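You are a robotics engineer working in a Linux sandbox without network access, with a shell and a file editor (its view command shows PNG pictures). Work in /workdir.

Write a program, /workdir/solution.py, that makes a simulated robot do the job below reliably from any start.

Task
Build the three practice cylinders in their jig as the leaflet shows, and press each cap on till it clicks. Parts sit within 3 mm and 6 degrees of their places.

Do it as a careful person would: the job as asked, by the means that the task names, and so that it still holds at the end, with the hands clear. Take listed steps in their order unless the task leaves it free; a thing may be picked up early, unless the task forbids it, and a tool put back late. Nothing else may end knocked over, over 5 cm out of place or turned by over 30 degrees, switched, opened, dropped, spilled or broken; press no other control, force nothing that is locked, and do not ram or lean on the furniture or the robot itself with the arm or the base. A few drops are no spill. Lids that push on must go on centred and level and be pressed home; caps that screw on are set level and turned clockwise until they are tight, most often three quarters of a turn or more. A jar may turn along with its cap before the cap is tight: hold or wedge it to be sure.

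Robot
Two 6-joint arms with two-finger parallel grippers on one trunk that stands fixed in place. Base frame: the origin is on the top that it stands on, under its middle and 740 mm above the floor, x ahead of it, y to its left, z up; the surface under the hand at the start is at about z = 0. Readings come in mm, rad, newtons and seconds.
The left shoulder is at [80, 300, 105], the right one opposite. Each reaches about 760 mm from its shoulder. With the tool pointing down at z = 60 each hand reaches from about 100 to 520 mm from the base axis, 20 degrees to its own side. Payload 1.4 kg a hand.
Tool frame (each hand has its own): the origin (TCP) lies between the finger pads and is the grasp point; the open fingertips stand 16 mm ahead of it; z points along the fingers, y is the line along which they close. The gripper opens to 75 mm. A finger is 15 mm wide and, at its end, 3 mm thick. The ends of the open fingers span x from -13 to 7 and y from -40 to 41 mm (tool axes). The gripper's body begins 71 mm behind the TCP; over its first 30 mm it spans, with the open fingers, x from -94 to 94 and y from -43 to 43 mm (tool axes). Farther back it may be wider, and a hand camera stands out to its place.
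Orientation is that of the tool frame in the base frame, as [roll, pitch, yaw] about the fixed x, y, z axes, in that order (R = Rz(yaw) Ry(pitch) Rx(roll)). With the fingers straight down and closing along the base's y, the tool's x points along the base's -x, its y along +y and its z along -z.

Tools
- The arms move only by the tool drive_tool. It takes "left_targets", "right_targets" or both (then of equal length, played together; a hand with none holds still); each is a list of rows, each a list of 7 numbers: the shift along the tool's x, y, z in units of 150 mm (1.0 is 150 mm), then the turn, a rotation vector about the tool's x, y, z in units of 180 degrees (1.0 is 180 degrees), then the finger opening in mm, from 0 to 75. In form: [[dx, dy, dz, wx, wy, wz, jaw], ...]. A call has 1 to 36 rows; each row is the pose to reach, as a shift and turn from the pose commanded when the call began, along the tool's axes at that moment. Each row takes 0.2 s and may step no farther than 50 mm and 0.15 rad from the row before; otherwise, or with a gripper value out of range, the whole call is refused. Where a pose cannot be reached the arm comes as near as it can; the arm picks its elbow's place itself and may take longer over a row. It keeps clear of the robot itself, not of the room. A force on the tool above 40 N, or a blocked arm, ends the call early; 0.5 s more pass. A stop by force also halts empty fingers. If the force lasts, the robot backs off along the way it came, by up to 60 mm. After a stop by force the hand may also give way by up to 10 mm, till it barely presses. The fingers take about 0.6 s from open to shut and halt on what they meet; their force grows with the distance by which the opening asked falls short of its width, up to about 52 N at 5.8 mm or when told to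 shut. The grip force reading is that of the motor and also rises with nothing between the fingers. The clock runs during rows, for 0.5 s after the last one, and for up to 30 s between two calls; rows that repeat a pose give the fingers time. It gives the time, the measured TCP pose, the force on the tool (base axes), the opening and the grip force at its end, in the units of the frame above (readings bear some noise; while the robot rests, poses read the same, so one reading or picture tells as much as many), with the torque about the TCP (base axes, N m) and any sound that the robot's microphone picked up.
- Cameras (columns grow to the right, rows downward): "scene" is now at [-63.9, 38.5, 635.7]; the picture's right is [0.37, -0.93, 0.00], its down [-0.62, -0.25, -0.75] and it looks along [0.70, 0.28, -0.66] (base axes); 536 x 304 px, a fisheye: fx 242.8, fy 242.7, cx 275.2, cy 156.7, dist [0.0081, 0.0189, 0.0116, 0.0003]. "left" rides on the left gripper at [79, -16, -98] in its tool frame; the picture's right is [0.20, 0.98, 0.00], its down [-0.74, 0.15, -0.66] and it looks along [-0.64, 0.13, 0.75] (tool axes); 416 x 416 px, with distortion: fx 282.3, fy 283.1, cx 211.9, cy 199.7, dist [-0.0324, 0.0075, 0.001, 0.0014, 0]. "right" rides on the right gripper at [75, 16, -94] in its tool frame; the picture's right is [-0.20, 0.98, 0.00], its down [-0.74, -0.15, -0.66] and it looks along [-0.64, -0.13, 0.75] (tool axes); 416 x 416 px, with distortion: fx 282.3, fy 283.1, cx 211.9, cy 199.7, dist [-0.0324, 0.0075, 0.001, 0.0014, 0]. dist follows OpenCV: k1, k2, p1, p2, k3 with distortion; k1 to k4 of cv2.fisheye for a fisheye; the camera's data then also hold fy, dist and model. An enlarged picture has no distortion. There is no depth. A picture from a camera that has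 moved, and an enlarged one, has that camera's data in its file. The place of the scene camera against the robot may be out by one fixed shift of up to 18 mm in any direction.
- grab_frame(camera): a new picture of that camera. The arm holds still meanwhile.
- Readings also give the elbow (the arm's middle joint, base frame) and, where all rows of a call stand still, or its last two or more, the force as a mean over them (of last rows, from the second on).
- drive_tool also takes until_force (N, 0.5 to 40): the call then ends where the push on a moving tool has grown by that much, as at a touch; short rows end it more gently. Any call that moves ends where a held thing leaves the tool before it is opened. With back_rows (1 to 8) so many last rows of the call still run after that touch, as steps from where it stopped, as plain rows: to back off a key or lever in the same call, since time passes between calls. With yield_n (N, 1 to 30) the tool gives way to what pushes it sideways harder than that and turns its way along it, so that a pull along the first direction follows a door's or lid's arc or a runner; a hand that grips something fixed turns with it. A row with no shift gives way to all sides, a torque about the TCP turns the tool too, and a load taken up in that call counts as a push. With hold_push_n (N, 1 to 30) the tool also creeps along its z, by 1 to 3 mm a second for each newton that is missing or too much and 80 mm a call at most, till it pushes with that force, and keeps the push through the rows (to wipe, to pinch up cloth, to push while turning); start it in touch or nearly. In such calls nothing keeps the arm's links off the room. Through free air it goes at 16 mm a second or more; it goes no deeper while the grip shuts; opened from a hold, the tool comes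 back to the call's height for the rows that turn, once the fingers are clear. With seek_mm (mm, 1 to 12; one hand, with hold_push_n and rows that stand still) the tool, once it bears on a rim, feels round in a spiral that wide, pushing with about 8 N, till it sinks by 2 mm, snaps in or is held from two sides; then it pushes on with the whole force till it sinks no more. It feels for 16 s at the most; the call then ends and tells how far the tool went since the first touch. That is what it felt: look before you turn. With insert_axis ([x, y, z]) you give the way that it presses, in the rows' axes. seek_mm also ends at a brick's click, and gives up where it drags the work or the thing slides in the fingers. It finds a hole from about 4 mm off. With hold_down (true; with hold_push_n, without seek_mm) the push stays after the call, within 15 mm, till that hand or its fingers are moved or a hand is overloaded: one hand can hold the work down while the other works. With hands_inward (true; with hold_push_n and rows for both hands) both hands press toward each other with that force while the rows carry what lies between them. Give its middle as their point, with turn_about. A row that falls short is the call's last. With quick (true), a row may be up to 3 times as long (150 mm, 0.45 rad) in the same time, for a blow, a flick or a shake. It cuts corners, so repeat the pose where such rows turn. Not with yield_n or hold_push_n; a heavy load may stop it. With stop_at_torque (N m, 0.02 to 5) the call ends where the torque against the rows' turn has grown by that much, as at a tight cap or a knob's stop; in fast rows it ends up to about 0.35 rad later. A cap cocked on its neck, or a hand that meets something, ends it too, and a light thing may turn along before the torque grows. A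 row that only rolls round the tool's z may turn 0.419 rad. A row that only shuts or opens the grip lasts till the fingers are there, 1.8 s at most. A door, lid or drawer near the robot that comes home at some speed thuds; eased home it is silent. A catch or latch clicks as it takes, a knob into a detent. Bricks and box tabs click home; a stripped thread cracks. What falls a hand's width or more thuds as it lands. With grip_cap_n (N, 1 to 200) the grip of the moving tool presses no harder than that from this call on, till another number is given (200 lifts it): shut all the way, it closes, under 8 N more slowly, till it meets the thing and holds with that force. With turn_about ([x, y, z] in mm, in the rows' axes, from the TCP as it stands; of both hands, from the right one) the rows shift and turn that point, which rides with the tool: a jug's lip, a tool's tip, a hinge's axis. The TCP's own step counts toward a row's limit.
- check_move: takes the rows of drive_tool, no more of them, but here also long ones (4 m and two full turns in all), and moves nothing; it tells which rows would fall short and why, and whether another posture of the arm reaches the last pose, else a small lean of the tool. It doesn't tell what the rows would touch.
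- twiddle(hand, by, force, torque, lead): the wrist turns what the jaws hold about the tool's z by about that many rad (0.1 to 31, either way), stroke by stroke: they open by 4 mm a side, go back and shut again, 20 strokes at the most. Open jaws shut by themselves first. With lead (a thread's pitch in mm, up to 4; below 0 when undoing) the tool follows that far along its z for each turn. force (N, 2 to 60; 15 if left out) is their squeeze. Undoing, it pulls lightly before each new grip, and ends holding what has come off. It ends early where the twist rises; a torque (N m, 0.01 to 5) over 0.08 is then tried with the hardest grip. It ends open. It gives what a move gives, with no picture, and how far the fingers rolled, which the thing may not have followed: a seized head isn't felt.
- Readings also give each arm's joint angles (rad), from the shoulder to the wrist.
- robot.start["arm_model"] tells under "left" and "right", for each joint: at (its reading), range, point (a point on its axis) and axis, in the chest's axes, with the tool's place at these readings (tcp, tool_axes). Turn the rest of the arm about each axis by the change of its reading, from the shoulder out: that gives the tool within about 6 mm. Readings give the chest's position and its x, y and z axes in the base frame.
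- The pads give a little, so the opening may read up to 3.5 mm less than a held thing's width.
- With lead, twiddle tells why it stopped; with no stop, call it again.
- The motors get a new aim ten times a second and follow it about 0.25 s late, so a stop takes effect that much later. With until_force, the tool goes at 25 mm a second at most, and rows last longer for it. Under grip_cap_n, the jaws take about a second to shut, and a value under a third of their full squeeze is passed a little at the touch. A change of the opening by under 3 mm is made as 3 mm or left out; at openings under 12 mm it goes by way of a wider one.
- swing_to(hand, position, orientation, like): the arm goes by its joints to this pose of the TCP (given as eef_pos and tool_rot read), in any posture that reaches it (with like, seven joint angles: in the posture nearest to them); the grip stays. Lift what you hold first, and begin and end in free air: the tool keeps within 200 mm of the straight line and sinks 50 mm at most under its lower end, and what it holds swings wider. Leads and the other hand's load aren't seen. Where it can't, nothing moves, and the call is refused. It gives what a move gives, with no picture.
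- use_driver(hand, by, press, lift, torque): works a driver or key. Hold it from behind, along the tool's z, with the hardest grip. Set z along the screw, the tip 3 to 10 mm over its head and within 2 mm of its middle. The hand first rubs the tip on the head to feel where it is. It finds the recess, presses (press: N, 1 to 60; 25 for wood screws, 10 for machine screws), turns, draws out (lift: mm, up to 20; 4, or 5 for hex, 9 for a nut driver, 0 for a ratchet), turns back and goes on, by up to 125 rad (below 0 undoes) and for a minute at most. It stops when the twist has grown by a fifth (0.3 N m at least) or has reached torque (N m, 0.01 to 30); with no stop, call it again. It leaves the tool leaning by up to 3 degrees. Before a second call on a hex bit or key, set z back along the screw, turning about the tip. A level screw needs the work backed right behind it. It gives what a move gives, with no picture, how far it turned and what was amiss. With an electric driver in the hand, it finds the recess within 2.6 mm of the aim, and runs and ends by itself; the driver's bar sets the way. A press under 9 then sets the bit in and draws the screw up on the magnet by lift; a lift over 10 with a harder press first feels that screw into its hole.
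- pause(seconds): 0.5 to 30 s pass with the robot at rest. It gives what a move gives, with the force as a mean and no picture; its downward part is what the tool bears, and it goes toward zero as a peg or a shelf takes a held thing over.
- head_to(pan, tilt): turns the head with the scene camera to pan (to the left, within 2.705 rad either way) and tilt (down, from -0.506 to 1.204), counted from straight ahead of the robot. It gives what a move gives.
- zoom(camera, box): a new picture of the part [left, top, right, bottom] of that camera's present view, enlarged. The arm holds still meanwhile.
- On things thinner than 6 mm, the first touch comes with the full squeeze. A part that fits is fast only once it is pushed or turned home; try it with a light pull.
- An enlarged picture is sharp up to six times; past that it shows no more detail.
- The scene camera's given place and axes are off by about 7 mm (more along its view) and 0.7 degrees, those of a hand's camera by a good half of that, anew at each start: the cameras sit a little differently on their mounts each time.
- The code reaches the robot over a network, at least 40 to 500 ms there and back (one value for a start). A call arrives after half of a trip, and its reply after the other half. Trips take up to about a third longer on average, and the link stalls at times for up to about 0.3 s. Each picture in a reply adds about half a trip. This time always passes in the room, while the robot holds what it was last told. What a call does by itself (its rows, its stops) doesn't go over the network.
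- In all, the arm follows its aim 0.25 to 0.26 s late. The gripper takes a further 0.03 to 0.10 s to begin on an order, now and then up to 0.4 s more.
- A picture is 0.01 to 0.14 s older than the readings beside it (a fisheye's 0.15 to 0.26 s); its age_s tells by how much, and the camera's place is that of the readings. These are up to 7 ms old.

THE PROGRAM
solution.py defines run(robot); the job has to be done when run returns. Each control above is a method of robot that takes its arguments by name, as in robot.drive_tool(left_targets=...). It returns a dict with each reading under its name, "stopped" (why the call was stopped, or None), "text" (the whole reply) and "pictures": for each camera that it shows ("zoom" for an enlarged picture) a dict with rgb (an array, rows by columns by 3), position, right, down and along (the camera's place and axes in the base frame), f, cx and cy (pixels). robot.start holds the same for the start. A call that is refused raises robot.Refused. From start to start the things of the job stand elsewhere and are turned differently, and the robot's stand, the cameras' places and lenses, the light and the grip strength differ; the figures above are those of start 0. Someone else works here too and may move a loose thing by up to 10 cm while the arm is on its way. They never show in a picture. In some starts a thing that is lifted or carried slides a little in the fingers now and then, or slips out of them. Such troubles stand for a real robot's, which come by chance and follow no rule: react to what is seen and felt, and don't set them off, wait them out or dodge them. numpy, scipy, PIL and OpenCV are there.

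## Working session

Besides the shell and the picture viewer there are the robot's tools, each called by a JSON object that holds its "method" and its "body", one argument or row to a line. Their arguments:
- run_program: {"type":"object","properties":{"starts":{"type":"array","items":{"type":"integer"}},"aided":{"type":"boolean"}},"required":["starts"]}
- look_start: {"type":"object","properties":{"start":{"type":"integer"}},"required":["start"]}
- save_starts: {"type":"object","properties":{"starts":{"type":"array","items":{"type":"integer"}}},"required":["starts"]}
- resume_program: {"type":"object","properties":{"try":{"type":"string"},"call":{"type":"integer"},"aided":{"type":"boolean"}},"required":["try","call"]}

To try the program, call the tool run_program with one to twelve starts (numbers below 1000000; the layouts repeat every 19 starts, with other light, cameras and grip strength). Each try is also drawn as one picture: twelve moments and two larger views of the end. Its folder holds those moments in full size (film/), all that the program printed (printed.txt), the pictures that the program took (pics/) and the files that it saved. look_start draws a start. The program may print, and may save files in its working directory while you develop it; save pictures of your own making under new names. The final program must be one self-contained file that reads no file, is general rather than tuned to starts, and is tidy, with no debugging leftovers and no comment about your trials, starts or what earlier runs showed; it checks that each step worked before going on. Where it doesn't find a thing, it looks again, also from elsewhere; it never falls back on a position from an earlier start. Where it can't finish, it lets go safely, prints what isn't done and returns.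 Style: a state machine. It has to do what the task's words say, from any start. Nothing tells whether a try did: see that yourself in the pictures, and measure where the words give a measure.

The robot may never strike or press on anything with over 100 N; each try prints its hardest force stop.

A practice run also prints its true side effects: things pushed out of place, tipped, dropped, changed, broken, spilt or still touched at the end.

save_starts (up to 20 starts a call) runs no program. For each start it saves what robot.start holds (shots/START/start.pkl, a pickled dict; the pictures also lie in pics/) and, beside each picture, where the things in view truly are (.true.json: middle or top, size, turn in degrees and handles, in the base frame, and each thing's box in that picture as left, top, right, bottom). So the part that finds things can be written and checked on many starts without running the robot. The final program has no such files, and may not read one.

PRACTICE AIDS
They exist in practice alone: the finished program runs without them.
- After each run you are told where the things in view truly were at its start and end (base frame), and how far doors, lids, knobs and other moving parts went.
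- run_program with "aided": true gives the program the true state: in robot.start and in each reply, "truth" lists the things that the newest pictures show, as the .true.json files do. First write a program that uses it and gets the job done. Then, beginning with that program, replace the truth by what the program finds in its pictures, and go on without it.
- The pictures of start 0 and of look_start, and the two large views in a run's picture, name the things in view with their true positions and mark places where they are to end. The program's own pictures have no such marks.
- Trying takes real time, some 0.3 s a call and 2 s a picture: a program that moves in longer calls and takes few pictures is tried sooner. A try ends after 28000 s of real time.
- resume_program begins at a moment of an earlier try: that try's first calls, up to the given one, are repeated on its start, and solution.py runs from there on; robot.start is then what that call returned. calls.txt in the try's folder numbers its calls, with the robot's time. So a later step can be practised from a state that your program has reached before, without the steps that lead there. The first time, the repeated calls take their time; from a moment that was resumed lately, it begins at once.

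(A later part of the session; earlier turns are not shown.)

{"method": "run_program", "body": {
  "starts": [22,23,24,25,26,27,28,29,30,31,32,33],
  "aided": true
}}

```text
start 22: the program ran to its end; ended at 15 s after 12 calls; force stops 0; side effects: none; picture: runs/010_start22/film.png
truly, at the start (base frame, mm): cylinder housing middle [455.0, 162.0, 13.0], turned -173.0 degrees; small piston middle [256.0, -120.0, 19.0], turned 103.0 degrees; cylinder housing middle [424.0, -46.0, 13.0], turned 93.0 degrees; large piston middle [267.0, 109.0, 19.0], turned -18.0 degrees; cylinder housing middle [170.0, 197.0, 13.0], turned 91.0 degrees; large piston middle [120.0, 131.0, 19.0], turned 103.0 degrees; cylinder cap middle [440.0, -257.0, 7.0], turned -96.0 degrees; cylinder cap middle [467.0, -164.0, 7.0], turned 174.0 degrees; cylinder cap middle [315.0, -285.0, 7.0], turned 55.0 degrees; blanking block middle [370.0, -436.0, 14.0], turned -90.0 degrees; seal plate middle [280.0, -434.0, 12.0], turned -90.0 degrees; solenoid valve middle [370.0, -494.0, 26.0], turned -90.0 degrees; valve coil middle [450.0, -500.0, 14.0], turned -90.0 degrees; valve coil middle [450.0, -560.0, 14.0], turned -90.0 degrees; seal plate middle [280.0, -546.0, 12.0], turned -90.0 degrees; seal plate middle [280.0, -602.0, 12.0], turned -90.0 degrees
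truly, at the end (base frame, mm): cylinder housing middle [455.0, 162.0, 13.0], turned -173.0 degrees; small piston middle [256.0, -120.0, 19.0], turned 103.0 degrees; cylinder housing middle [424.0, -46.0, 13.0], turned 93.0 degrees; large piston middle [267.0, 109.0, 19.0], turned -18.0 degrees; cylinder housing middle [170.0, 197.0, 13.0], turned 91.0 degrees; large piston middle [120.0, 131.0, 19.0], turned 103.0 degrees; cylinder cap middle [440.0, -257.0, 7.0], turned -96.0 degrees; cylinder cap middle [467.0, -164.0, 7.0], turned 174.0 degrees; cylinder cap middle [315.0, -285.0, 7.0], turned 55.0 degrees; seal plate middle [280.0, -434.0, 12.0], turned -90.0 degrees; blanking block middle [370.0, -436.0, 14.0], turned -90.0 degrees; seal plate middle [280.0, -490.0, 12.0], turned -90.0 degrees; solenoid valve middle [370.0, -494.0, 26.0], turned -90.0 degrees; seal plate middle [280.0, -546.0, 12.0], turned -90.0 degrees; solenoid valve middle [370.0, -552.0, 26.0], turned -90.0 degrees; valve coil middle [450.0, -500.0, 14.0], turned -90.0 degrees

start 23: the program ran to its end; ended at 8 s after 12 calls; force stops 0; side effects: none; picture: runs/010_start23/film.png
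truly, at the start (base frame, mm): cylinder housing middle [402.0, -21.0, 13.0], turned 144.0 degrees; small piston middle [218.0, 84.0, 19.0], turned 175.0 degrees; cylinder housing middle [234.0, -57.0, 13.0], turned 12.0 degrees; large piston middle [216.0, 182.0, 19.0], turned -37.0 degrees; cylinder housing middle [357.0, 113.0, 13.0], turned 158.0 degrees; large piston middle [496.0, 66.0, 19.0], turned 41.0 degrees; piston spring middle [460.0, -317.0, 6.0], turned -10.0 degrees; cylinder cap middle [477.0, -145.0, 7.0], turned 129.0 degrees; cylinder cap middle [281.0, -247.0, 7.0], turned 127.0 degrees; cylinder cap middle [451.0, -243.0, 7.0], turned -103.0 degrees; blanking block middle [370.0, -486.0, 14.0], turned -90.0 degrees; seal plate middle [280.0, -540.0, 12.0], turned -90.0 degrees; cylinder leaflet middle [664.0, -118.0, 133.0], turned -88.0 degrees; seal plate middle [280.0, -596.0, 12.0], turned -90.0 degrees; solenoid valve middle [370.0, -660.0, 26.0], turned -90.0 degrees; seal plate middle [280.0, -652.0, 12.0], turned -90.0 degrees
truly, at the end (base frame, mm): cylinder housing middle [402.0, -21.0, 13.0], turned 144.0 degrees; small piston middle [218.0, 84.0, 19.0], turned 175.0 degrees; cylinder housing middle [234.0, -57.0, 13.0], turned 12.0 degrees; large piston middle [216.0, 182.0, 19.0], turned -37.0 degrees; cylinder housing middle [357.0, 113.0, 13.0], turned 158.0 degrees; large piston middle [496.0, 66.0, 19.0], turned 41.0 degrees; cylinder cap middle [477.0, -145.0, 7.0], turned 129.0 degrees; cylinder cap middle [281.0, -247.0, 7.0], turned 127.0 degrees; cylinder cap middle [451.0, -243.0, 7.0], turned -103.0 degrees; seal plate middle [280.0, -484.0, 12.0], turned -90.0 degrees; blanking block middle [370.0, -486.0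, 14.0], turned -90.0 degrees; seal plate middle [280.0, -540.0, 12.0], turned -90.0 degrees; solenoid valve middle [370.0, -544.0, 26.0], turned -90.0 degrees; seal plate middle [280.0, -596.0, 12.0], turned -90.0 degrees; solenoid valve middle [370.0, -602.0, 26.0], turned -90.0 degrees; valve coil middle [450.0, -550.0, 14.0], turned -90.0 degrees

start 24: the program ran to its end; ended at 8 s after 12 calls; force stops 0; side effects: none; picture: runs/010_start24/film.png
truly, at the start (base frame, mm): cylinder housing middle [403.0, -36.0, 13.0], turned 117.0 degrees; small piston middle [402.0, 251.0, 19.0], turned 92.0 degrees; cylinder housing middle [252.0, 120.0, 13.0], turned -21.0 degrees; large piston middle [156.0, 211.0, 19.0], turned 126.0 degrees; cylinder housing middle [417.0, 130.0, 13.0], turned -90.0 degrees; large piston middle [172.0, 31.0, 19.0], turned 155.0 degrees; cylinder cap middle [289.0, -289.0, 7.0], turned -26.0 degrees; cylinder cap middle [483.0, -94.0, 7.0], turned -83.0 degrees; cylinder cap middle [94.0, -123.0, 7.0], turned -97.0 degrees; blanking block middle [370.0, -436.0, 14.0], turned -90.0 degrees; seal plate middle [280.0, -434.0, 12.0], turned -90.0 degrees; solenoid valve middle [370.0, -494.0, 26.0], turned -90.0 degrees; valve coil middle [450.0, -500.0, 14.0], turned -90.0 degrees; seal plate middle [280.0, -602.0, 12.0], turned -90.0 degrees; cylinder leaflet middle [644.0, -35.0, 133.0], turned -85.0 degrees
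truly, at the end (base frame, mm): cylinder housing middle [403.0, -36.0, 13.0], turned 117.0 degrees; small piston middle [402.0, 251.0, 19.0], turned 92.0 degrees; cylinder housing middle [252.0, 120.0, 13.0], turned -21.0 degrees; large piston middle [156.0, 211.0, 19.0], turned 126.0 degrees; cylinder housing middle [417.0, 130.0, 13.0], turned -90.0 degrees; large piston middle [172.0, 31.0, 19.0], turned 155.0 degrees; cylinder cap middle [289.0, -289.0, 7.0], turned -26.0 degrees; cylinder cap middle [483.0, -94.0, 7.0], turned -83.0 degrees; cylinder cap middle [94.0, -123.0, 7.0], turned -97.0 degrees; seal plate middle [280.0, -434.0, 12.0], turned -90.0 degrees; blanking block middle [370.0, -436.0, 14.0], turned -90.0 degrees; seal plate middle [280.0, -490.0, 12.0], turned -90.0 degrees; solenoid valve middle [370.0, -494.0, 26.0], turned -90.0 degrees; seal plate middle [280.0, -546.0, 12.0], turned -90.0 degrees; solenoid valve middle [370.0, -552.0, 26.0], turned -90.0 degrees; valve coil middle [450.0, -500.0, 14.0], turned -90.0 degrees

start 25: the program ran to its end; ended at 8 s after 12 calls; force stops 0; side effects: none; picture: runs/010_start25/film.png
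truly, at the start (base frame, mm): cylinder housing middle [427.0, -67.0, 13.0], turned 3.0 degrees; small piston middle [403.0, 64.0, 19.0], turned -16.0 degrees; piston spring middle [485.0, -332.0, 6.0], turned -29.0 degrees; cylinder housing middle [379.0, -296.0, 13.0], turned -58.0 degrees; large piston middle [163.0, -56.0, 19.0], turned -179.0 degrees; cylinder housing middle [382.0, 206.0, 13.0], turned -115.0 degrees; large piston middle [481.0, 65.0, 19.0], turned -52.0 degrees; cylinder cap middle [223.0, -146.0, 7.0], turned 156.0 degrees; cylinder cap middle [224.0, -249.0, 7.0], turned 167.0 degrees; cylinder leaflet middle [671.0, -148.0, 133.0], turned -90.0 degrees; seal plate middle [280.0, -590.0, 12.0], turned -90.0 degrees; solenoid valve middle [370.0, -652.0, 26.0], turned -90.0 degrees; seal plate middle [280.0, -646.0, 12.0], turned -90.0 degrees; solenoid valve middle [370.0, -710.0, 26.0], turned -90.0 degrees; seal plate middle [280.0, -702.0, 12.0], turned -90.0 degrees
truly, at the end (base frame, mm): cylinder housing middle [427.0, -67.0, 13.0], turned 3.0 degrees; small piston middle [403.0, 64.0, 19.0], turned -16.0 degrees; cylinder housing middle [379.0, -296.0, 13.0], turned -58.0 degrees; large piston middle [163.0, -56.0, 19.0], turned -179.0 degrees; piston spring middle [299.0, -364.0, 6.0], turned -123.0 degrees; cylinder housing middle [382.0, 206.0, 13.0], turned -115.0 degrees; large piston middle [481.0, 65.0, 19.0], turned -52.0 degrees; cylinder cap middle [223.0, -146.0, 7.0], turned 156.0 degrees; cylinder cap middle [224.0, -249.0, 7.0], turned 167.0 degrees; cylinder cap middle [201.0, -460.0, 7.0], turned 155.0 degrees; seal plate middle [280.0, -534.0, 12.0], turned -90.0 degrees; blanking block middle [370.0, -536.0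, 14.0], turned -90.0 degrees; seal plate middle [280.0, -590.0, 12.0], turned -90.0 degrees; solenoid valve middle [370.0, -594.0, 26.0], turned -90.0 degrees; seal plate middle [280.0, -646.0, 12.0], turned -90.0 degrees; valve coil middle [450.0, -600.0, 14.0], turned -90.0 degrees

start 26: the program ran to its end; ended at 8 s after 12 calls; force stops 0; side effects: none; picture: runs/010_start26/film.png
truly, at the start (base frame, mm): cylinder housing middle [265.0, 218.0, 13.0], turned -10.0 degrees; small piston middle [181.0, 17.0, 19.0], turned 5.0 degrees; cylinder housing middle [413.0, 136.0, 13.0], turned -90.0 degrees; large piston middle [208.0, 62.0, 19.0], turned -39.0 degrees; cylinder housing middle [558.0, 282.0, 13.0], turned -146.0 degrees; large piston middle [481.0, 234.0, 19.0], turned -98.0 degrees; cylinder cap middle [324.0, -160.0, 7.0], turned 5.0 degrees; cylinder cap middle [250.0, -60.0, 7.0], turned 165.0 degrees; cylinder cap middle [158.0, -219.0, 7.0], turned -68.0 degrees; blanking block middle [370.0, -336.0, 14.0], turned -90.0 degrees; solenoid valve middle [370.0, -394.0, 26.0], turned -90.0 degrees; valve coil middle [450.0, -400.0, 14.0], turned -90.0 degrees; seal plate middle [280.0, -334.0, 12.0], turned -90.0 degrees; seal plate middle [280.0, -390.0, 12.0], turned -90.0 degrees; solenoid valve middle [370.0, -452.0, 26.0], turned -90.0 degrees; valve coil middle [450.0, -460.0, 14.0], turned -90.0 degrees
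truly, at the end (base frame, mm): cylinder housing middle [265.0, 218.0, 13.0], turned -10.0 degrees; small piston middle [181.0, 17.0, 19.0], turned 5.0 degrees; cylinder housing middle [413.0, 136.0, 13.0], turned -90.0 degrees; large piston middle [208.0, 62.0, 19.0], turned -39.0 degrees; cylinder housing middle [558.0, 282.0, 13.0], turned -146.0 degrees; large piston middle [481.0, 234.0, 19.0], turned -98.0 degrees; cylinder cap middle [324.0, -160.0, 7.0], turned 5.0 degrees; cylinder cap middle [250.0, -60.0, 7.0], turned 165.0 degrees; cylinder cap middle [158.0, -219.0, 7.0], turned -68.0 degrees; seal plate middle [280.0, -334.0, 12.0], turned -90.0 degrees; seal plate middle [280.0, -390.0, 12.0], turned -90.0 degrees; seal plate middle [280.0, -446.0, 12.0], turned -90.0 degrees; solenoid valve middle [370.0, -394.0, 26.0], turned -90.0 degrees; blanking block middle [370.0, -336.0, 14.0], turned -90.0 degrees; solenoid valve middle [370.0, -452.0, 26.0], turned -90.0 degrees; seal plate middle [280.0, -502.0, 12.0], turned -90.0 degrees

start 27: the program ran to its end; ended at 10 s after 12 calls; force stops 0; side effects: none; picture: runs/010_start27/film.png
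truly, at the start (base frame, mm): cylinder housing middle [119.0, -33.0, 13.0], turned 63.0 degrees; small piston middle [491.0, -43.0, 19.0], turned -162.0 degrees; cylinder housing middle [609.0, 164.0, 13.0], turned -111.0 degrees; large piston middle [391.0, -10.0, 19.0], turned -88.0 degrees; cylinder housing middle [336.0, 151.0, 13.0], turned 5.0 degrees; large piston middle [104.0, 70.0, 19.0], turned -95.0 degrees; piston spring middle [404.0, -278.0, 6.0], turned -25.0 degrees; cylinder cap middle [134.0, -160.0, 7.0], turned -98.0 degrees; cylinder cap middle [356.0, -372.0, 7.0], turned -48.0 degrees; cylinder cap middle [497.0, -229.0, 7.0], turned -108.0 degrees; blanking block middle [370.0, -436.0, 14.0], turned -90.0 degrees; solenoid valve middle [370.0, -494.0, 26.0], turned -90.0 degrees; valve coil middle [450.0, -500.0, 14.0], turned -90.0 degrees; cylinder leaflet middle [644.0, -171.0, 133.0], turned -88.0 degrees; seal plate middle [280.0, -546.0, 12.0], turned -90.0 degrees; seal plate middle [280.0, -602.0, 12.0], turned -90.0 degrees
truly, at the end (base frame, mm): cylinder housing middle [119.0, -33.0, 13.0], turned 63.0 degrees; small piston middle [491.0, -43.0, 19.0], turned -162.0 degrees; cylinder housing middle [609.0, 164.0, 13.0], turned -111.0 degrees; large piston middle [391.0, -10.0, 19.0], turned -88.0 degrees; cylinder housing middle [336.0, 151.0, 13.0], turned 5.0 degrees; large piston middle [104.0, 70.0, 19.0], turned -95.0 degrees; cylinder cap middle [134.0, -160.0, 7.0], turned -98.0 degrees; cylinder cap middle [356.0, -372.0, 7.0], turned -48.0 degrees; cylinder cap middle [497.0, -229.0, 7.0], turned -108.0 degrees; seal plate middle [280.0, -434.0, 12.0], turned -90.0 degrees; blanking block middle [370.0, -436.0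, 14.0], turned -90.0 degrees; seal plate middle [280.0, -490.0, 12.0], turned -90.0 degrees; solenoid valve middle [370.0, -494.0, 26.0], turned -90.0 degrees; seal plate middle [280.0, -546.0, 12.0], turned -90.0 degrees; solenoid valve middle [370.0, -552.0, 26.0], turned -90.0 degrees; valve coil middle [450.0, -500.0, 14.0], turned -90.0 degrees

start 28: the program ran to its end; ended at 8 s after 12 calls; force stops 0; side effects: none; picture: runs/010_start28/film.png
truly, at the start (base frame, mm): cylinder housing middle [381.0, 190.0, 13.0], turned -94.0 degrees; small piston middle [383.0, 19.0, 19.0], turned -123.0 degrees; cylinder housing middle [277.0, 263.0, 13.0], turned -58.0 degrees; large piston middle [431.0, 280.0, 19.0], turned -75.0 degrees; cylinder housing middle [389.0, 124.0, 13.0], turned -40.0 degrees; large piston middle [445.0, 409.0, 19.0], turned 3.0 degrees; cylinder cap middle [183.0, -138.0, 7.0], turned -41.0 degrees; cylinder cap middle [179.0, 24.0, 7.0], turned 91.0 degrees; cylinder cap middle [359.0, -66.0, 7.0], turned 67.0 degrees; valve coil middle [400.0, -350.0, 14.0], turned -90.0 degrees; blanking block middle [320.0, -286.0, 14.0], turned -90.0 degrees; solenoid valve middle [320.0, -344.0, 26.0], turned -90.0 degrees; valve coil middle [400.0, -410.0, 14.0], turned -90.0 degrees; solenoid valve middle [320.0, -402.0, 26.0], turned -90.0 degrees; seal plate middle [230.0, -284.0, 12.0], turned -90.0 degrees; valve coil middle [400.0, -470.0, 14.0], turned -90.0 degrees
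truly, at the end (base frame, mm): cylinder housing middle [381.0, 190.0, 13.0], turned -94.0 degrees; small piston middle [383.0, 19.0, 19.0], turned -123.0 degrees; cylinder housing middle [277.0, 263.0, 13.0], turned -58.0 degrees; large piston middle [431.0, 280.0, 19.0], turned -75.0 degrees; cylinder housing middle [389.0, 124.0, 13.0], turned -40.0 degrees; large piston middle [445.0, 409.0, 19.0], turned 3.0 degrees; cylinder cap middle [183.0, -138.0, 7.0], turned -41.0 degrees; cylinder cap middle [179.0, 24.0, 7.0], turned 91.0 degrees; cylinder cap middle [359.0, -66.0, 7.0], turned 67.0 degrees; solenoid valve middle [320.0, -344.0, 26.0], turned -90.0 degrees; solenoid valve middle [320.0, -402.0, 26.0], turned -90.0 degrees; seal plate middle [230.0, -340.0, 12.0], turned -90.0 degrees; seal plate middle [230.0, -396.0, 12.0], turned -90.0 degrees; blanking block middle [320.0, -286.0, 14.0], turned -90.0 degrees; seal plate middle [230.0, -284.0, 12.0], turned -90.0 degrees; solenoid valve middle [320.0, -460.0, 26.0], turned -90.0 degrees

start 29: the program ran to its end; ended at 10 s after 12 calls; force stops 0; side effects: none; picture: runs/010_start29/film.png
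truly, at the start (base frame, mm): cylinder housing middle [253.0, 3.0, 13.0], turned 66.0 degrees; small piston middle [418.0, 246.0, 19.0], turned 143.0 degrees; cylinder housing middle [96.0, 131.0, 13.0], turned 58.0 degrees; large piston middle [259.0, 130.0, 19.0], turned -48.0 degrees; cylinder housing middle [362.0, 161.0, 13.0], turned 137.0 degrees; large piston middle [409.0, -133.0, 19.0], turned 65.0 degrees; cylinder cap middle [479.0, -352.0, 7.0], turned -31.0 degrees; cylinder cap middle [191.0, -246.0, 7.0], turned -159.0 degrees; cylinder cap middle [451.0, -226.0, 7.0], turned 13.0 degrees; blanking block middle [370.0, -486.0, 14.0], turned -90.0 degrees; cylinder leaflet middle [649.0, -151.0, 133.0], turned -93.0 degrees; seal plate middle [280.0, -596.0, 12.0], turned -90.0 degrees; solenoid valve middle [370.0, -660.0, 26.0], turned -90.0 degrees; seal plate middle [280.0, -652.0, 12.0], turned -90.0 degrees
truly, at the end (base frame, mm): cylinder housing middle [253.0, 3.0, 13.0], turned 66.0 degrees; small piston middle [418.0, 246.0, 19.0], turned 143.0 degrees; cylinder housing middle [96.0, 131.0, 13.0], turned 58.0 degrees; large piston middle [259.0, 130.0, 19.0], turned -48.0 degrees; cylinder housing middle [362.0, 161.0, 13.0], turned 137.0 degrees; large piston middle [409.0, -133.0, 19.0], turned 65.0 degrees; piston spring middle [206.0, -381.0, 6.0], turned 144.0 degrees; cylinder cap middle [479.0, -352.0, 7.0], turned -31.0 degrees; cylinder cap middle [191.0, -246.0, 7.0], turned -159.0 degrees; cylinder cap middle [451.0, -226.0, 7.0], turned 13.0 degrees; seal plate middle [280.0, -484.0, 12.0], turned -90.0 degrees; blanking block middle [370.0, -486.0, 14.0], turned -90.0 degrees; seal plate middle [280.0, -540.0, 12.0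], turned -90.0 degrees; solenoid valve middle [370.0, -544.0, 26.0], turned -90.0 degrees; seal plate middle [280.0, -596.0, 12.0], turned -90.0 degrees; solenoid valve middle [370.0, -602.0, 26.0], turned -90.0 degrees

start 30: the program ran to its end; ended at 8 s after 12 calls; force stops 0; side effects: none; picture: runs/010_start30/film.png
truly, at the start (base frame, mm): cylinder housing middle [391.0, -95.0, 13.0], turned 11.0 degrees; small piston middle [449.0, 97.0, 19.0], turned -5.0 degrees; cylinder housing middle [377.0, 246.0, 13.0], turned 68.0 degrees; large piston middle [216.0, 63.0, 19.0], turned -138.0 degrees; cylinder housing middle [178.0, -110.0, 13.0], turned 49.0 degrees; large piston middle [352.0, 141.0, 19.0], turned -91.0 degrees; cylinder cap middle [232.0, -209.0, 7.0], turned 168.0 degrees; cylinder cap middle [437.0, -365.0, 7.0], turned -108.0 degrees; seal plate middle [280.0, -534.0, 12.0], turned -90.0 degrees; cylinder leaflet middle [608.0, -81.0, 133.0], turned -89.0 degrees; solenoid valve middle [370.0, -594.0, 26.0], turned -90.0 degrees; seal plate middle [280.0, -590.0, 12.0], turned -90.0 degrees; solenoid valve middle [370.0, -652.0, 26.0], turned -90.0 degrees; seal plate middle [280.0, -646.0, 12.0], turned -90.0 degrees; solenoid valve middle [370.0, -710.0, 26.0], turned -90.0 degrees; seal plate middle [280.0, -702.0, 12.0], turned -90.0 degrees
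truly, at the end (base frame, mm): cylinder housing middle [391.0, -95.0, 13.0], turned 11.0 degrees; small piston middle [449.0, 97.0, 19.0], turned -5.0 degrees; cylinder housing middle [377.0, 246.0, 13.0], turned 68.0 degrees; large piston middle [216.0, 63.0, 19.0], turned -138.0 degrees; cylinder housing middle [178.0, -110.0, 13.0], turned 49.0 degrees; large piston middle [352.0, 141.0, 19.0], turned -91.0 degrees; piston spring middle [236.0, -401.0, 6.0], turned -33.0 degrees; cylinder cap middle [232.0, -209.0, 7.0], turned 168.0 degrees; cylinder cap middle [437.0, -365.0, 7.0], turned -108.0 degrees; cylinder cap middle [239.0, -465.0, 7.0], turned 93.0 degrees; seal plate middle [280.0, -534.0, 12.0], turned -90.0 degrees; blanking block middle [370.0, -536.0, 14.0], turned -90.0 degrees; seal plate middle [280.0, -590.0, 12.0], turned -90.0 degrees; solenoid valve middle [370.0, -594.0, 26.0], turned -90.0 degrees; seal plate middle [280.0, -646.0, 12.0], turned -90.0 degrees; valve coil middle [450.0, -600.0, 14.0], turned -90.0 degrees

start 31: the program ran to its end; ended at 8 s after 12 calls; force stops 0; side effects: none; picture: runs/010_start31/film.png
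truly, at the start (base frame, mm): cylinder housing middle [216.0, 198.0, 13.0], turned 13.0 degrees; small piston middle [424.0, 170.0, 19.0], turned 164.0 degrees; cylinder housing middle [550.0, 353.0, 13.0], turned 94.0 degrees; large piston middle [360.0, 236.0, 19.0], turned 66.0 degrees; cylinder housing middle [225.0, 129.0, 13.0], turned 98.0 degrees; large piston middle [294.0, 397.0, 19.0], turned 87.0 degrees; cylinder cap middle [224.0, 35.0, 7.0], turned -11.0 degrees; cylinder cap middle [466.0, 117.0, 7.0], turned 176.0 degrees; cylinder cap middle [392.0, -64.0, 7.0], turned 123.0 degrees; blanking block middle [370.0, -336.0, 14.0], turned -90.0 degrees; solenoid valve middle [370.0, -394.0, 26.0], turned -90.0 degrees; valve coil middle [450.0, -400.0, 14.0], turned -90.0 degrees; seal plate middle [280.0, -334.0, 12.0], turned -90.0 degrees; seal plate middle [280.0, -390.0, 12.0], turned -90.0 degrees; solenoid valve middle [370.0, -452.0, 26.0], turned -90.0 degrees; valve coil middle [450.0, -460.0, 14.0], turned -90.0 degrees
truly, at the end (base frame, mm): cylinder housing middle [216.0, 198.0, 13.0], turned 13.0 degrees; small piston middle [424.0, 170.0, 19.0], turned 164.0 degrees; cylinder housing middle [550.0, 353.0, 13.0], turned 94.0 degrees; large piston middle [360.0, 236.0, 19.0], turned 66.0 degrees; cylinder housing middle [225.0, 129.0, 13.0], turned 98.0 degrees; large piston middle [294.0, 397.0, 19.0], turned 87.0 degrees; cylinder cap middle [224.0, 35.0, 7.0], turned -11.0 degrees; cylinder cap middle [466.0, 117.0, 7.0], turned 176.0 degrees; cylinder cap middle [392.0, -64.0, 7.0], turned 123.0 degrees; seal plate middle [280.0, -334.0, 12.0], turned -90.0 degrees; seal plate middle [280.0, -390.0, 12.0], turned -90.0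 degrees; seal plate middle [280.0, -446.0, 12.0], turned -90.0 degrees; blanking block middle [370.0, -336.0, 14.0], turned -90.0 degrees; solenoid valve middle [370.0, -394.0, 26.0], turned -90.0 degrees; solenoid valve middle [370.0, -452.0, 26.0], turned -90.0 degrees; seal plate middle [280.0, -502.0, 12.0], turned -90.0 degrees

start 32: the program ran to its end; ended at 9 s after 12 calls; force stops 0; side effects: none; picture: runs/010_start32/film.png
truly, at the start (base frame, mm): cylinder housing middle [442.0, 139.0, 13.0], turned -23.0 degrees; small piston middle [259.0, -26.0, 19.0], turned -16.0 degrees; cylinder housing middle [343.0, 196.0, 13.0], turned -66.0 degrees; large piston middle [405.0, -114.0, 19.0], turned 150.0 degrees; cylinder housing middle [454.0, -265.0, 13.0], turned -179.0 degrees; large piston middle [263.0, -203.0, 19.0], turned 102.0 degrees; piston spring middle [478.0, -319.0, 6.0], turned -146.0 degrees; cylinder cap middle [166.0, -24.0, 7.0], turned 12.0 degrees; cylinder cap middle [336.0, -338.0, 7.0], turned -79.0 degrees; blanking block middle [370.0, -486.0, 14.0], turned -90.0 degrees; valve coil middle [450.0, -550.0, 14.0], turned -90.0 degrees; seal plate middle [280.0, -596.0, 12.0], turned -90.0 degrees; cylinder leaflet middle [647.0, 15.0, 133.0], turned -90.0 degrees; solenoid valve middle [370.0, -660.0, 26.0], turned -90.0 degrees; seal plate middle [280.0, -652.0, 12.0], turned -90.0 degrees
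truly, at the end (base frame, mm): cylinder housing middle [442.0, 139.0, 13.0], turned -23.0 degrees; small piston middle [259.0, -26.0, 19.0], turned -16.0 degrees; cylinder housing middle [343.0, 196.0, 13.0], turned -66.0 degrees; large piston middle [405.0, -114.0, 19.0], turned 150.0 degrees; piston spring middle [132.0, -261.0, 6.0], turned -48.0 degrees; cylinder housing middle [454.0, -265.0, 13.0], turned -179.0 degrees; large piston middle [263.0, -203.0, 19.0], turned 102.0 degrees; cylinder cap middle [166.0, -24.0, 7.0], turned 12.0 degrees; cylinder cap middle [178.0, -354.0, 7.0], turned 104.0 degrees; cylinder cap middle [336.0, -338.0, 7.0], turned -79.0 degrees; seal plate middle [280.0, -484.0, 12.0], turned -90.0 degrees; blanking block middle [370.0, -486.0, 14.0], turned -90.0 degrees; seal plate middle [280.0, -540.0, 12.0], turned -90.0 degrees; solenoid valve middle [370.0, -544.0, 26.0], turned -90.0 degrees; seal plate middle [280.0, -596.0, 12.0], turned -90.0 degrees; solenoid valve middle [370.0, -602.0, 26.0], turned -90.0 degrees

start 33: the program ran to its end; ended at 8 s after 12 calls; force stops 0; side effects: none; picture: runs/010_start33/film.png
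truly, at the start (base frame, mm): cylinder housing middle [326.0, 304.0, 13.0], turned 146.0 degrees; cylinder housing middle [181.0, 79.0, 13.0], turned -126.0 degrees; large piston middle [417.0, 392.0, 19.0], turned 149.0 degrees; cylinder housing middle [177.0, -1.0, 13.0], turned -113.0 degrees; large piston middle [203.0, 280.0, 19.0], turned 105.0 degrees; piston spring middle [502.0, 154.0, 6.0], turned -32.0 degrees; cylinder cap middle [409.0, -219.0, 7.0], turned -75.0 degrees; cylinder cap middle [144.0, -270.0, 7.0], turned 171.0 degrees; cylinder cap middle [445.0, -141.0, 7.0], turned -55.0 degrees; blanking block middle [370.0, -386.0, 14.0], turned -90.0 degrees; seal plate middle [280.0, -384.0, 12.0], turned -90.0 degrees; solenoid valve middle [370.0, -444.0, 26.0], turned -90.0 degrees; valve coil middle [450.0, -450.0, 14.0], turned -90.0 degrees; seal plate middle [280.0, -440.0, 12.0], turned -90.0 degrees; solenoid valve middle [370.0, -502.0, 26.0], turned -90.0 degrees; valve coil middle [450.0, -510.0, 14.0], turned -90.0 degrees
truly, at the end (base frame, mm): cylinder housing middle [326.0, 304.0, 13.0], turned 146.0 degrees; cylinder housing middle [181.0, 79.0, 13.0], turned -126.0 degrees; large piston middle [417.0, 392.0, 19.0], turned 149.0 degrees; cylinder housing middle [177.0, -1.0, 13.0], turned -113.0 degrees; large piston middle [203.0, 280.0, 19.0], turned 105.0 degrees; piston spring middle [502.0, 154.0, 6.0], turned -32.0 degrees; cylinder cap middle [409.0, -219.0, 7.0], turned -75.0 degrees; cylinder cap middle [144.0, -270.0, 7.0], turned 171.0 degrees; cylinder cap middle [445.0, -141.0, 7.0], turned -55.0 degrees; seal plate middle [280.0, -384.0, 12.0], turned -90.0 degrees; seal plate middle [280.0, -440.0, 12.0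], turned -90.0 degrees; blanking block middle [370.0, -386.0, 14.0], turned -90.0 degrees; solenoid valve middle [370.0, -444.0, 26.0], turned -90.0 degrees; seal plate middle [280.0, -496.0, 12.0], turned -90.0 degrees; solenoid valve middle [370.0, -502.0, 26.0], turned -90.0 degrees; seal plate middle [280.0, -552.0, 12.0], turned -90.0 degrees
```

{"method": "run_program", "body": {
  "starts": [34,35,36,37,38,39,40],
  "aided": true
}}

```text
start 34: the program ran to its end; ended at 8 s after 12 calls; force stops 0; side effects: none; picture: runs/011_start34/film.png
truly, at the start (base frame, mm): cylinder housing middle [379.0, 230.0, 13.0], turned 176.0 degrees; small piston middle [322.0, 260.0, 19.0], turned 133.0 degrees; piston spring middle [581.0, -144.0, 6.0], turned 105.0 degrees; cylinder housing middle [448.0, 202.0, 13.0], turned -13.0 degrees; large piston middle [437.0, 322.0, 19.0], turned -126.0 degrees; cylinder housing middle [158.0, -51.0, 13.0], turned 97.0 degrees; large piston middle [491.0, 315.0, 19.0], turned -131.0 degrees; piston spring middle [364.0, -282.0, 6.0], turned -121.0 degrees; cylinder cap middle [351.0, -183.0, 7.0], turned 56.0 degrees; cylinder cap middle [439.0, 25.0, 7.0], turned 31.0 degrees; cylinder cap middle [424.0, -128.0, 7.0], turned -52.0 degrees; blanking block middle [370.0, -336.0, 14.0], turned -90.0 degrees; solenoid valve middle [370.0, -394.0, 26.0], turned -90.0 degrees; valve coil middle [450.0, -400.0, 14.0], turned -90.0 degrees; seal plate middle [280.0, -334.0, 12.0], turned -90.0 degrees; seal plate middle [280.0, -390.0, 12.0], turned -90.0 degrees
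truly, at the end (base frame, mm): cylinder housing middle [379.0, 230.0, 13.0], turned 176.0 degrees; small piston middle [322.0, 260.0, 19.0], turned 133.0 degrees; cylinder housing middle [448.0, 202.0, 13.0], turned -13.0 degrees; large piston middle [437.0, 322.0, 19.0], turned -126.0 degrees; cylinder housing middle [158.0, -51.0, 13.0], turned 97.0 degrees; large piston middle [491.0, 315.0, 19.0], turned -131.0 degrees; piston spring middle [364.0, -282.0, 6.0], turned -121.0 degrees; cylinder cap middle [351.0, -183.0, 7.0], turned 56.0 degrees; cylinder cap middle [439.0, 25.0, 7.0], turned 31.0 degrees; cylinder cap middle [424.0, -128.0, 7.0], turned -52.0 degrees; seal plate middle [280.0, -334.0, 12.0], turned -90.0 degrees; seal plate middle [280.0, -390.0, 12.0], turned -90.0 degrees; blanking block middle [370.0, -336.0, 14.0], turned -90.0 degrees; seal plate middle [280.0, -446.0, 12.0], turned -90.0 degrees; solenoid valve middle [370.0, -394.0, 26.0], turned -90.0 degrees; solenoid valve middle [370.0, -452.0, 26.0], turned -90.0 degrees

start 35: the program ran to its end; ended at 10 s after 12 calls; force stops 0; side effects: none; picture: runs/011_start35/film.png
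truly, at the start (base frame, mm): cylinder housing middle [392.0, 330.0, 13.0], turned -159.0 degrees; small piston middle [426.0, 217.0, 19.0], turned 176.0 degrees; cylinder housing middle [246.0, 222.0, 13.0], turned 174.0 degrees; cylinder housing middle [147.0, 84.0, 13.0], turned -42.0 degrees; large piston middle [473.0, 344.0, 19.0], turned 78.0 degrees; cylinder cap middle [436.0, -181.0, 7.0], turned 179.0 degrees; cylinder cap middle [255.0, -7.0, 7.0], turned -165.0 degrees; cylinder cap middle [385.0, 168.0, 7.0], turned -11.0 degrees; blanking block middle [370.0, -286.0, 14.0], turned -90.0 degrees; solenoid valve middle [370.0, -344.0, 26.0], turned -90.0 degrees; valve coil middle [450.0, -350.0, 14.0], turned -90.0 degrees; solenoid valve middle [370.0, -402.0, 26.0], turned -90.0 degrees; seal plate middle [280.0, -284.0, 12.0], turned -90.0 degrees; valve coil middle [450.0, -410.0, 14.0], turned -90.0 degrees; seal plate middle [280.0, -340.0, 12.0], turned -90.0 degrees; seal plate middle [280.0, -396.0, 12.0], turned -90.0 degrees
truly, at the end (base frame, mm): cylinder housing middle [392.0, 330.0, 13.0], turned -159.0 degrees; small piston middle [426.0, 217.0, 19.0], turned 176.0 degrees; cylinder housing middle [246.0, 222.0, 13.0], turned 174.0 degrees; large piston middle [164.0, 420.0, 19.0], turned -128.0 degrees; cylinder housing middle [147.0, 84.0, 13.0], turned -42.0 degrees; large piston middle [473.0, 344.0, 19.0], turned 78.0 degrees; cylinder cap middle [436.0, -181.0, 7.0], turned 179.0 degrees; cylinder cap middle [255.0, -7.0, 7.0], turned -165.0 degrees; cylinder cap middle [385.0, 168.0, 7.0], turned -11.0 degrees; seal plate middle [280.0, -340.0, 12.0], turned -90.0 degrees; seal plate middle [280.0, -396.0, 12.0], turned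 -90.0 degrees; seal plate middle [280.0, -284.0, 12.0], turned -90.0 degrees; solenoid valve middle [370.0, -344.0, 26.0], turned -90.0 degrees; seal plate middle [280.0, -452.0, 12.0], turned -90.0 degrees; solenoid valve middle [370.0, -402.0, 26.0], turned -90.0 degrees; blanking block middle [370.0, -286.0, 14.0], turned -90.0 degrees

start 36: the program ran to its end; ended at 9 s after 12 calls; force stops 0; side effects: none; picture: runs/011_start36/film.png
truly, at the start (base frame, mm): cylinder housing middle [431.0, -182.0, 13.0], turned 11.0 degrees; small piston middle [361.0, 291.0, 19.0], turned 18.0 degrees; cylinder housing middle [492.0, -41.0, 13.0], turned -162.0 degrees; large piston middle [491.0, 153.0, 19.0], turned -85.0 degrees; cylinder housing middle [259.0, 3.0, 13.0], turned -57.0 degrees; large piston middle [131.0, 233.0, 19.0], turned -167.0 degrees; piston spring middle [367.0, -291.0, 6.0], turned 108.0 degrees; cylinder cap middle [190.0, -239.0, 7.0], turned -19.0 degrees; cylinder cap middle [211.0, -99.0, 7.0], turned -36.0 degrees; cylinder cap middle [349.0, -236.0, 7.0], turned 94.0 degrees; blanking block middle [370.0, -436.0, 14.0], turned -90.0 degrees; seal plate middle [280.0, -434.0, 12.0], turned -90.0 degrees; solenoid valve middle [370.0, -494.0, 26.0], turned -90.0 degrees; valve coil middle [450.0, -500.0, 14.0], turned -90.0 degrees; valve coil middle [450.0, -560.0, 14.0], turned -90.0 degrees; seal plate middle [280.0, -546.0, 12.0], turned -90.0 degrees
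truly, at the end (base frame, mm): cylinder housing middle [431.0, -182.0, 13.0], turned 11.0 degrees; small piston middle [361.0, 291.0, 19.0], turned 18.0 degrees; cylinder housing middle [492.0, -41.0, 13.0], turned -162.0 degrees; large piston middle [491.0, 153.0, 19.0], turned -85.0 degrees; cylinder housing middle [259.0, 3.0, 13.0], turned -57.0 degrees; large piston middle [131.0, 233.0, 19.0], turned -167.0 degrees; piston spring middle [367.0, -291.0, 6.0], turned 108.0 degrees; cylinder cap middle [190.0, -239.0, 7.0], turned -19.0 degrees; cylinder cap middle [211.0, -99.0, 7.0], turned -36.0 degrees; cylinder cap middle [349.0, -236.0, 7.0], turned 94.0 degrees; seal plate middle [280.0, -434.0, 12.0], turned -90.0 degrees; blanking block middle [370.0, -436.0, 14.0], turned -90.0 degrees; seal plate middle [280.0, -490.0, 12.0], turned -90.0 degrees; solenoid valve middle [370.0, -494.0, 26.0], turned -90.0 degrees; seal plate middle [280.0, -546.0, 12.0], turned -90.0 degrees; solenoid valve middle [370.0, -552.0, 26.0], turned -90.0 degrees

start 37: the program ran to its end; ended at 9 s after 12 calls; force stops 0; side effects: none; picture: runs/011_start37/film.png
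truly, at the start (base frame, mm): cylinder housing middle [502.0, 115.0, 13.0], turned 67.0 degrees; small piston middle [444.0, 192.0, 19.0], turned -160.0 degrees; piston spring middle [402.0, -163.0, 6.0], turned 97.0 degrees; cylinder housing middle [299.0, 192.0, 13.0], turned 167.0 degrees; large piston middle [359.0, 267.0, 19.0], turned -2.0 degrees; cylinder housing middle [258.0, 257.0, 13.0], turned 70.0 degrees; large piston middle [398.0, 346.0, 19.0], turned 151.0 degrees; cylinder cap middle [525.0, -275.0, 7.0], turned 73.0 degrees; cylinder cap middle [283.0, -206.0, 7.0], turned -23.0 degrees; cylinder cap middle [441.0, -79.0, 7.0], turned -175.0 degrees; blanking block middle [370.0, -336.0, 14.0], turned -90.0 degrees; solenoid valve middle [370.0, -394.0, 26.0], turned -90.0 degrees; valve coil middle [450.0, -400.0, 14.0], turned -90.0 degrees; seal plate middle [280.0, -334.0, 12.0], turned -90.0 degrees; seal plate middle [280.0, -390.0, 12.0], turned -90.0 degrees; solenoid valve middle [370.0, -452.0, 26.0], turned -90.0 degrees
truly, at the end (base frame, mm): cylinder housing middle [502.0, 115.0, 13.0], turned 67.0 degrees; small piston middle [444.0, 192.0, 19.0], turned -160.0 degrees; cylinder housing middle [299.0, 192.0, 13.0], turned 167.0 degrees; large piston middle [359.0, 267.0, 19.0], turned -2.0 degrees; cylinder housing middle [258.0, 257.0, 13.0], turned 70.0 degrees; large piston middle [398.0, 346.0, 19.0], turned 151.0 degrees; cylinder cap middle [525.0, -275.0, 7.0], turned 73.0 degrees; cylinder cap middle [283.0, -206.0, 7.0], turned -23.0 degrees; cylinder cap middle [441.0, -79.0, 7.0], turned -175.0 degrees; seal plate middle [280.0, -390.0, 12.0], turned -90.0 degrees; seal plate middle [280.0, -334.0, 12.0],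 turned -90.0 degrees; seal plate middle [280.0, -446.0, 12.0], turned -90.0 degrees; solenoid valve middle [370.0, -394.0, 26.0], turned -90.0 degrees; blanking block middle [370.0, -336.0, 14.0], turned -90.0 degrees; solenoid valve middle [370.0, -452.0, 26.0], turned -90.0 degrees; seal plate middle [280.0, -502.0, 12.0], turned -90.0 degrees

start 38: the program ran to its end; ended at 10 s after 12 calls; force stops 0; side effects: none; picture: runs/011_start38/film.png
truly, at the start (base frame, mm): cylinder housing middle [447.0, -104.0, 13.0], turned -80.0 degrees; small piston middle [137.0, 186.0, 19.0], turned 127.0 degrees; cylinder housing middle [318.0, 222.0, 13.0], turned -179.0 degrees; large piston middle [394.0, -183.0, 19.0], turned 141.0 degrees; piston spring middle [409.0, -232.0, 6.0], turned 2.0 degrees; cylinder housing middle [388.0, 175.0, 13.0], turned 95.0 degrees; large piston middle [214.0, 80.0, 19.0], turned 48.0 degrees; piston spring middle [473.0, -208.0, 6.0], turned -165.0 degrees; cylinder cap middle [253.0, -201.0, 7.0], turned -119.0 degrees; cylinder cap middle [156.0, -89.0, 7.0], turned 166.0 degrees; cylinder cap middle [240.0, -119.0, 7.0], turned -33.0 degrees; blanking block middle [370.0, -436.0, 14.0], turned -90.0 degrees; solenoid valve middle [370.0, -494.0, 26.0], turned -90.0 degrees; valve coil middle [450.0, -500.0, 14.0], turned -90.0 degrees; seal plate middle [280.0, -546.0, 12.0], turned -90.0 degrees; solenoid valve middle [370.0, -610.0, 26.0], turned -90.0 degrees
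truly, at the end (base frame, mm): cylinder housing middle [447.0, -104.0, 13.0], turned -80.0 degrees; small piston middle [137.0, 186.0, 19.0], turned 127.0 degrees; piston spring middle [188.0, -241.0, 6.0], turned 161.0 degrees; cylinder housing middle [318.0, 222.0, 13.0], turned -179.0 degrees; large piston middle [394.0, -183.0, 19.0], turned 141.0 degrees; cylinder housing middle [388.0, 175.0, 13.0], turned 95.0 degrees; large piston middle [214.0, 80.0, 19.0], turned 48.0 degrees; cylinder cap middle [253.0, -201.0, 7.0], turned -119.0 degrees; cylinder cap middle [156.0, -89.0, 7.0], turned 166.0 degrees; cylinder cap middle [240.0, -119.0, 7.0], turned -33.0 degrees; seal plate middle [280.0, -434.0, 12.0], turned -90.0 degrees; blanking block middle [370.0, -436.0, 14.0], turned -90.0 degrees; seal plate middle [280.0, -490.0, 12.0], turned -90.0 degrees; solenoid valve middle [370.0, -494.0, 26.0], turned -90.0 degrees; seal plate middle [280.0, -546.0, 12.0], turned -90.0 degrees; solenoid valve middle [370.0, -552.0, 26.0], turned -90.0 degrees

start 39: the program ran to its end; ended at 12 s after 12 calls; force stops 0; side effects: none; picture: runs/011_start39/film.png
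truly, at the start (base frame, mm): cylinder housing middle [324.0, 235.0, 13.0], turned 109.0 degrees; small piston middle [286.0, 181.0, 19.0], turned 173.0 degrees; cylinder housing middle [404.0, 159.0, 13.0], turned -86.0 degrees; large piston middle [427.0, 96.0, 19.0], turned 112.0 degrees; cylinder housing middle [255.0, 108.0, 13.0], turned 20.0 degrees; large piston middle [151.0, 245.0, 19.0], turned -79.0 degrees; piston spring middle [316.0, -321.0, 6.0], turned 153.0 degrees; cylinder cap middle [265.0, -201.0, 7.0], turned 88.0 degrees; cylinder cap middle [262.0, -59.0, 7.0], turned -50.0 degrees; cylinder cap middle [433.0, -202.0, 7.0], turned -129.0 degrees; blanking block middle [370.0, -436.0, 14.0], turned -90.0 degrees; seal plate middle [280.0, -434.0, 12.0], turned -90.0 degrees; solenoid valve middle [370.0, -494.0, 26.0], turned -90.0 degrees; valve coil middle [450.0, -500.0, 14.0], turned -90.0 degrees; valve coil middle [450.0, -560.0, 14.0], turned -90.0 degrees; seal plate middle [280.0, -546.0, 12.0], turned -90.0 degrees
truly, at the end (base frame, mm): cylinder housing middle [324.0, 235.0, 13.0], turned 109.0 degrees; small piston middle [286.0, 181.0, 19.0], turned 173.0 degrees; cylinder housing middle [404.0, 159.0, 13.0], turned -86.0 degrees; large piston middle [427.0, 96.0, 19.0], turned 112.0 degrees; cylinder housing middle [255.0, 108.0, 13.0], turned 20.0 degrees; large piston middle [151.0, 245.0, 19.0], turned -79.0 degrees; piston spring middle [316.0, -321.0, 6.0], turned 153.0 degrees; cylinder cap middle [265.0, -201.0, 7.0], turned 88.0 degrees; cylinder cap middle [262.0, -59.0, 7.0], turned -50.0 degrees; cylinder cap middle [433.0, -202.0, 7.0], turned -129.0 degrees; seal plate middle [280.0, -434.0, 12.0], turned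 -90.0 degrees; blanking block middle [370.0, -436.0, 14.0], turned -90.0 degrees; seal plate middle [280.0, -490.0, 12.0], turned -90.0 degrees; solenoid valve middle [370.0, -494.0, 26.0], turned -90.0 degrees; seal plate middle [280.0, -546.0, 12.0], turned -90.0 degrees; solenoid valve middle [370.0, -552.0, 26.0], turned -90.0 degrees

start 40: the program ran to its end; ended at 12 s after 12 calls; force stops 0; side effects: none; picture: runs/011_start40/film.png
truly, at the start (base frame, mm): cylinder housing middle [468.0, 105.0, 13.0], turned -28.0 degrees; small piston middle [347.0, 136.0, 19.0], turned 104.0 degrees; piston spring middle [497.0, -332.0, 6.0], turned -37.0 degrees; cylinder housing middle [152.0, 10.0, 13.0], turned 58.0 degrees; large piston middle [430.0, -34.0, 19.0], turned -15.0 degrees; cylinder housing middle [149.0, -183.0, 13.0], turned 123.0 degrees; large piston middle [480.0, 4.0, 19.0], turned 49.0 degrees; piston spring middle [405.0, -242.0, 6.0], turned -27.0 degrees; cylinder cap middle [478.0, -181.0, 7.0], turned -86.0 degrees; cylinder cap middle [265.0, -137.0, 7.0], turned 126.0 degrees; cylinder cap middle [225.0, -343.0, 7.0], turned 36.0 degrees; cylinder leaflet middle [661.0, -264.0, 133.0], turned -90.0 degrees; seal plate middle [280.0, -590.0, 12.0], turned -90.0 degrees; solenoid valve middle [370.0, -652.0, 26.0], turned -90.0 degrees; seal plate middle [280.0, -646.0, 12.0], turned -90.0 degrees; solenoid valve middle [370.0, -710.0, 26.0], turned -90.0 degrees
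truly, at the end (base frame, mm): cylinder housing middle [468.0, 105.0, 13.0], turned -28.0 degrees; small piston middle [347.0, 136.0, 19.0], turned 104.0 degrees; cylinder housing middle [152.0, 10.0, 13.0], turned 58.0 degrees; large piston middle [430.0, -34.0, 19.0], turned -15.0 degrees; cylinder housing middle [149.0, -183.0, 13.0], turned 123.0 degrees; large piston middle [480.0, 4.0, 19.0], turned 49.0 degrees; piston spring middle [405.0, -242.0, 6.0], turned -27.0 degrees; cylinder cap middle [478.0, -181.0, 7.0], turned -86.0 degrees; cylinder cap middle [265.0, -137.0, 7.0], turned 126.0 degrees; cylinder cap middle [225.0, -343.0, 7.0], turned 36.0 degrees; seal plate middle [280.0, -534.0, 12.0], turned -90.0 degrees; blanking block middle [370.0, -536.0, 14.0], turned -90.0 degrees; seal plate middle [280.0, -590.0, 12.0], turned -90.0 degrees; solenoid valve middle [370.0, -594.0, 26.0], turned -90.0 degrees; seal plate middle [280.0, -646.0, 12.0], turned -90.0 degrees; valve coil middle [450.0, -600.0, 14.0], turned -90.0 degrees
```

```bash
cd /workdir; df -h . | tail -1; ls -la --time-style=full-iso runs/010*/solution.py runs/010*/survey.pkl | awk '{print $7,$9}' | cut -c1-8,19-
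```

```text
/dev/vda        252G  1.9G   80G   3% /
00:56:19 runs/010_start22/solution.py
00:56:43 runs/010_start22/survey.pkl
00:56:20 runs/010_start23/solution.py
00:56:39 runs/010_start23/survey.pkl
00:56:19 runs/010_start24/solution.py
00:56:37 runs/010_start24/survey.pkl
00:56:40 runs/010_start25/solution.py
00:56:54 runs/010_start25/survey.pkl
00:56:40 runs/010_start26/solution.py
00:56:55 runs/010_start26/survey.pkl
00:56:57 runs/010_start27/solution.py
00:57:14 runs/010_start27/survey.pkl
00:56:42 runs/010_start28/solution.py
00:56:58 runs/010_start28/survey.pkl
00:57:01 runs/010_start29/solution.py
00:57:19 runs/010_start29/survey.pkl
00:57:00 runs/010_start30/solution.py
00:57:15 runs/010_start30/survey.pkl
00:57:01 runs/010_start31/solution.py
00:57:17 runs/010_start31/survey.pkl
00:56:20 runs/010_start32/solution.py
00:56:39 runs/010_start32/survey.pkl
00:56:41 runs/010_start33/solution.py
00:56:57 runs/010_start33/survey.pkl
```

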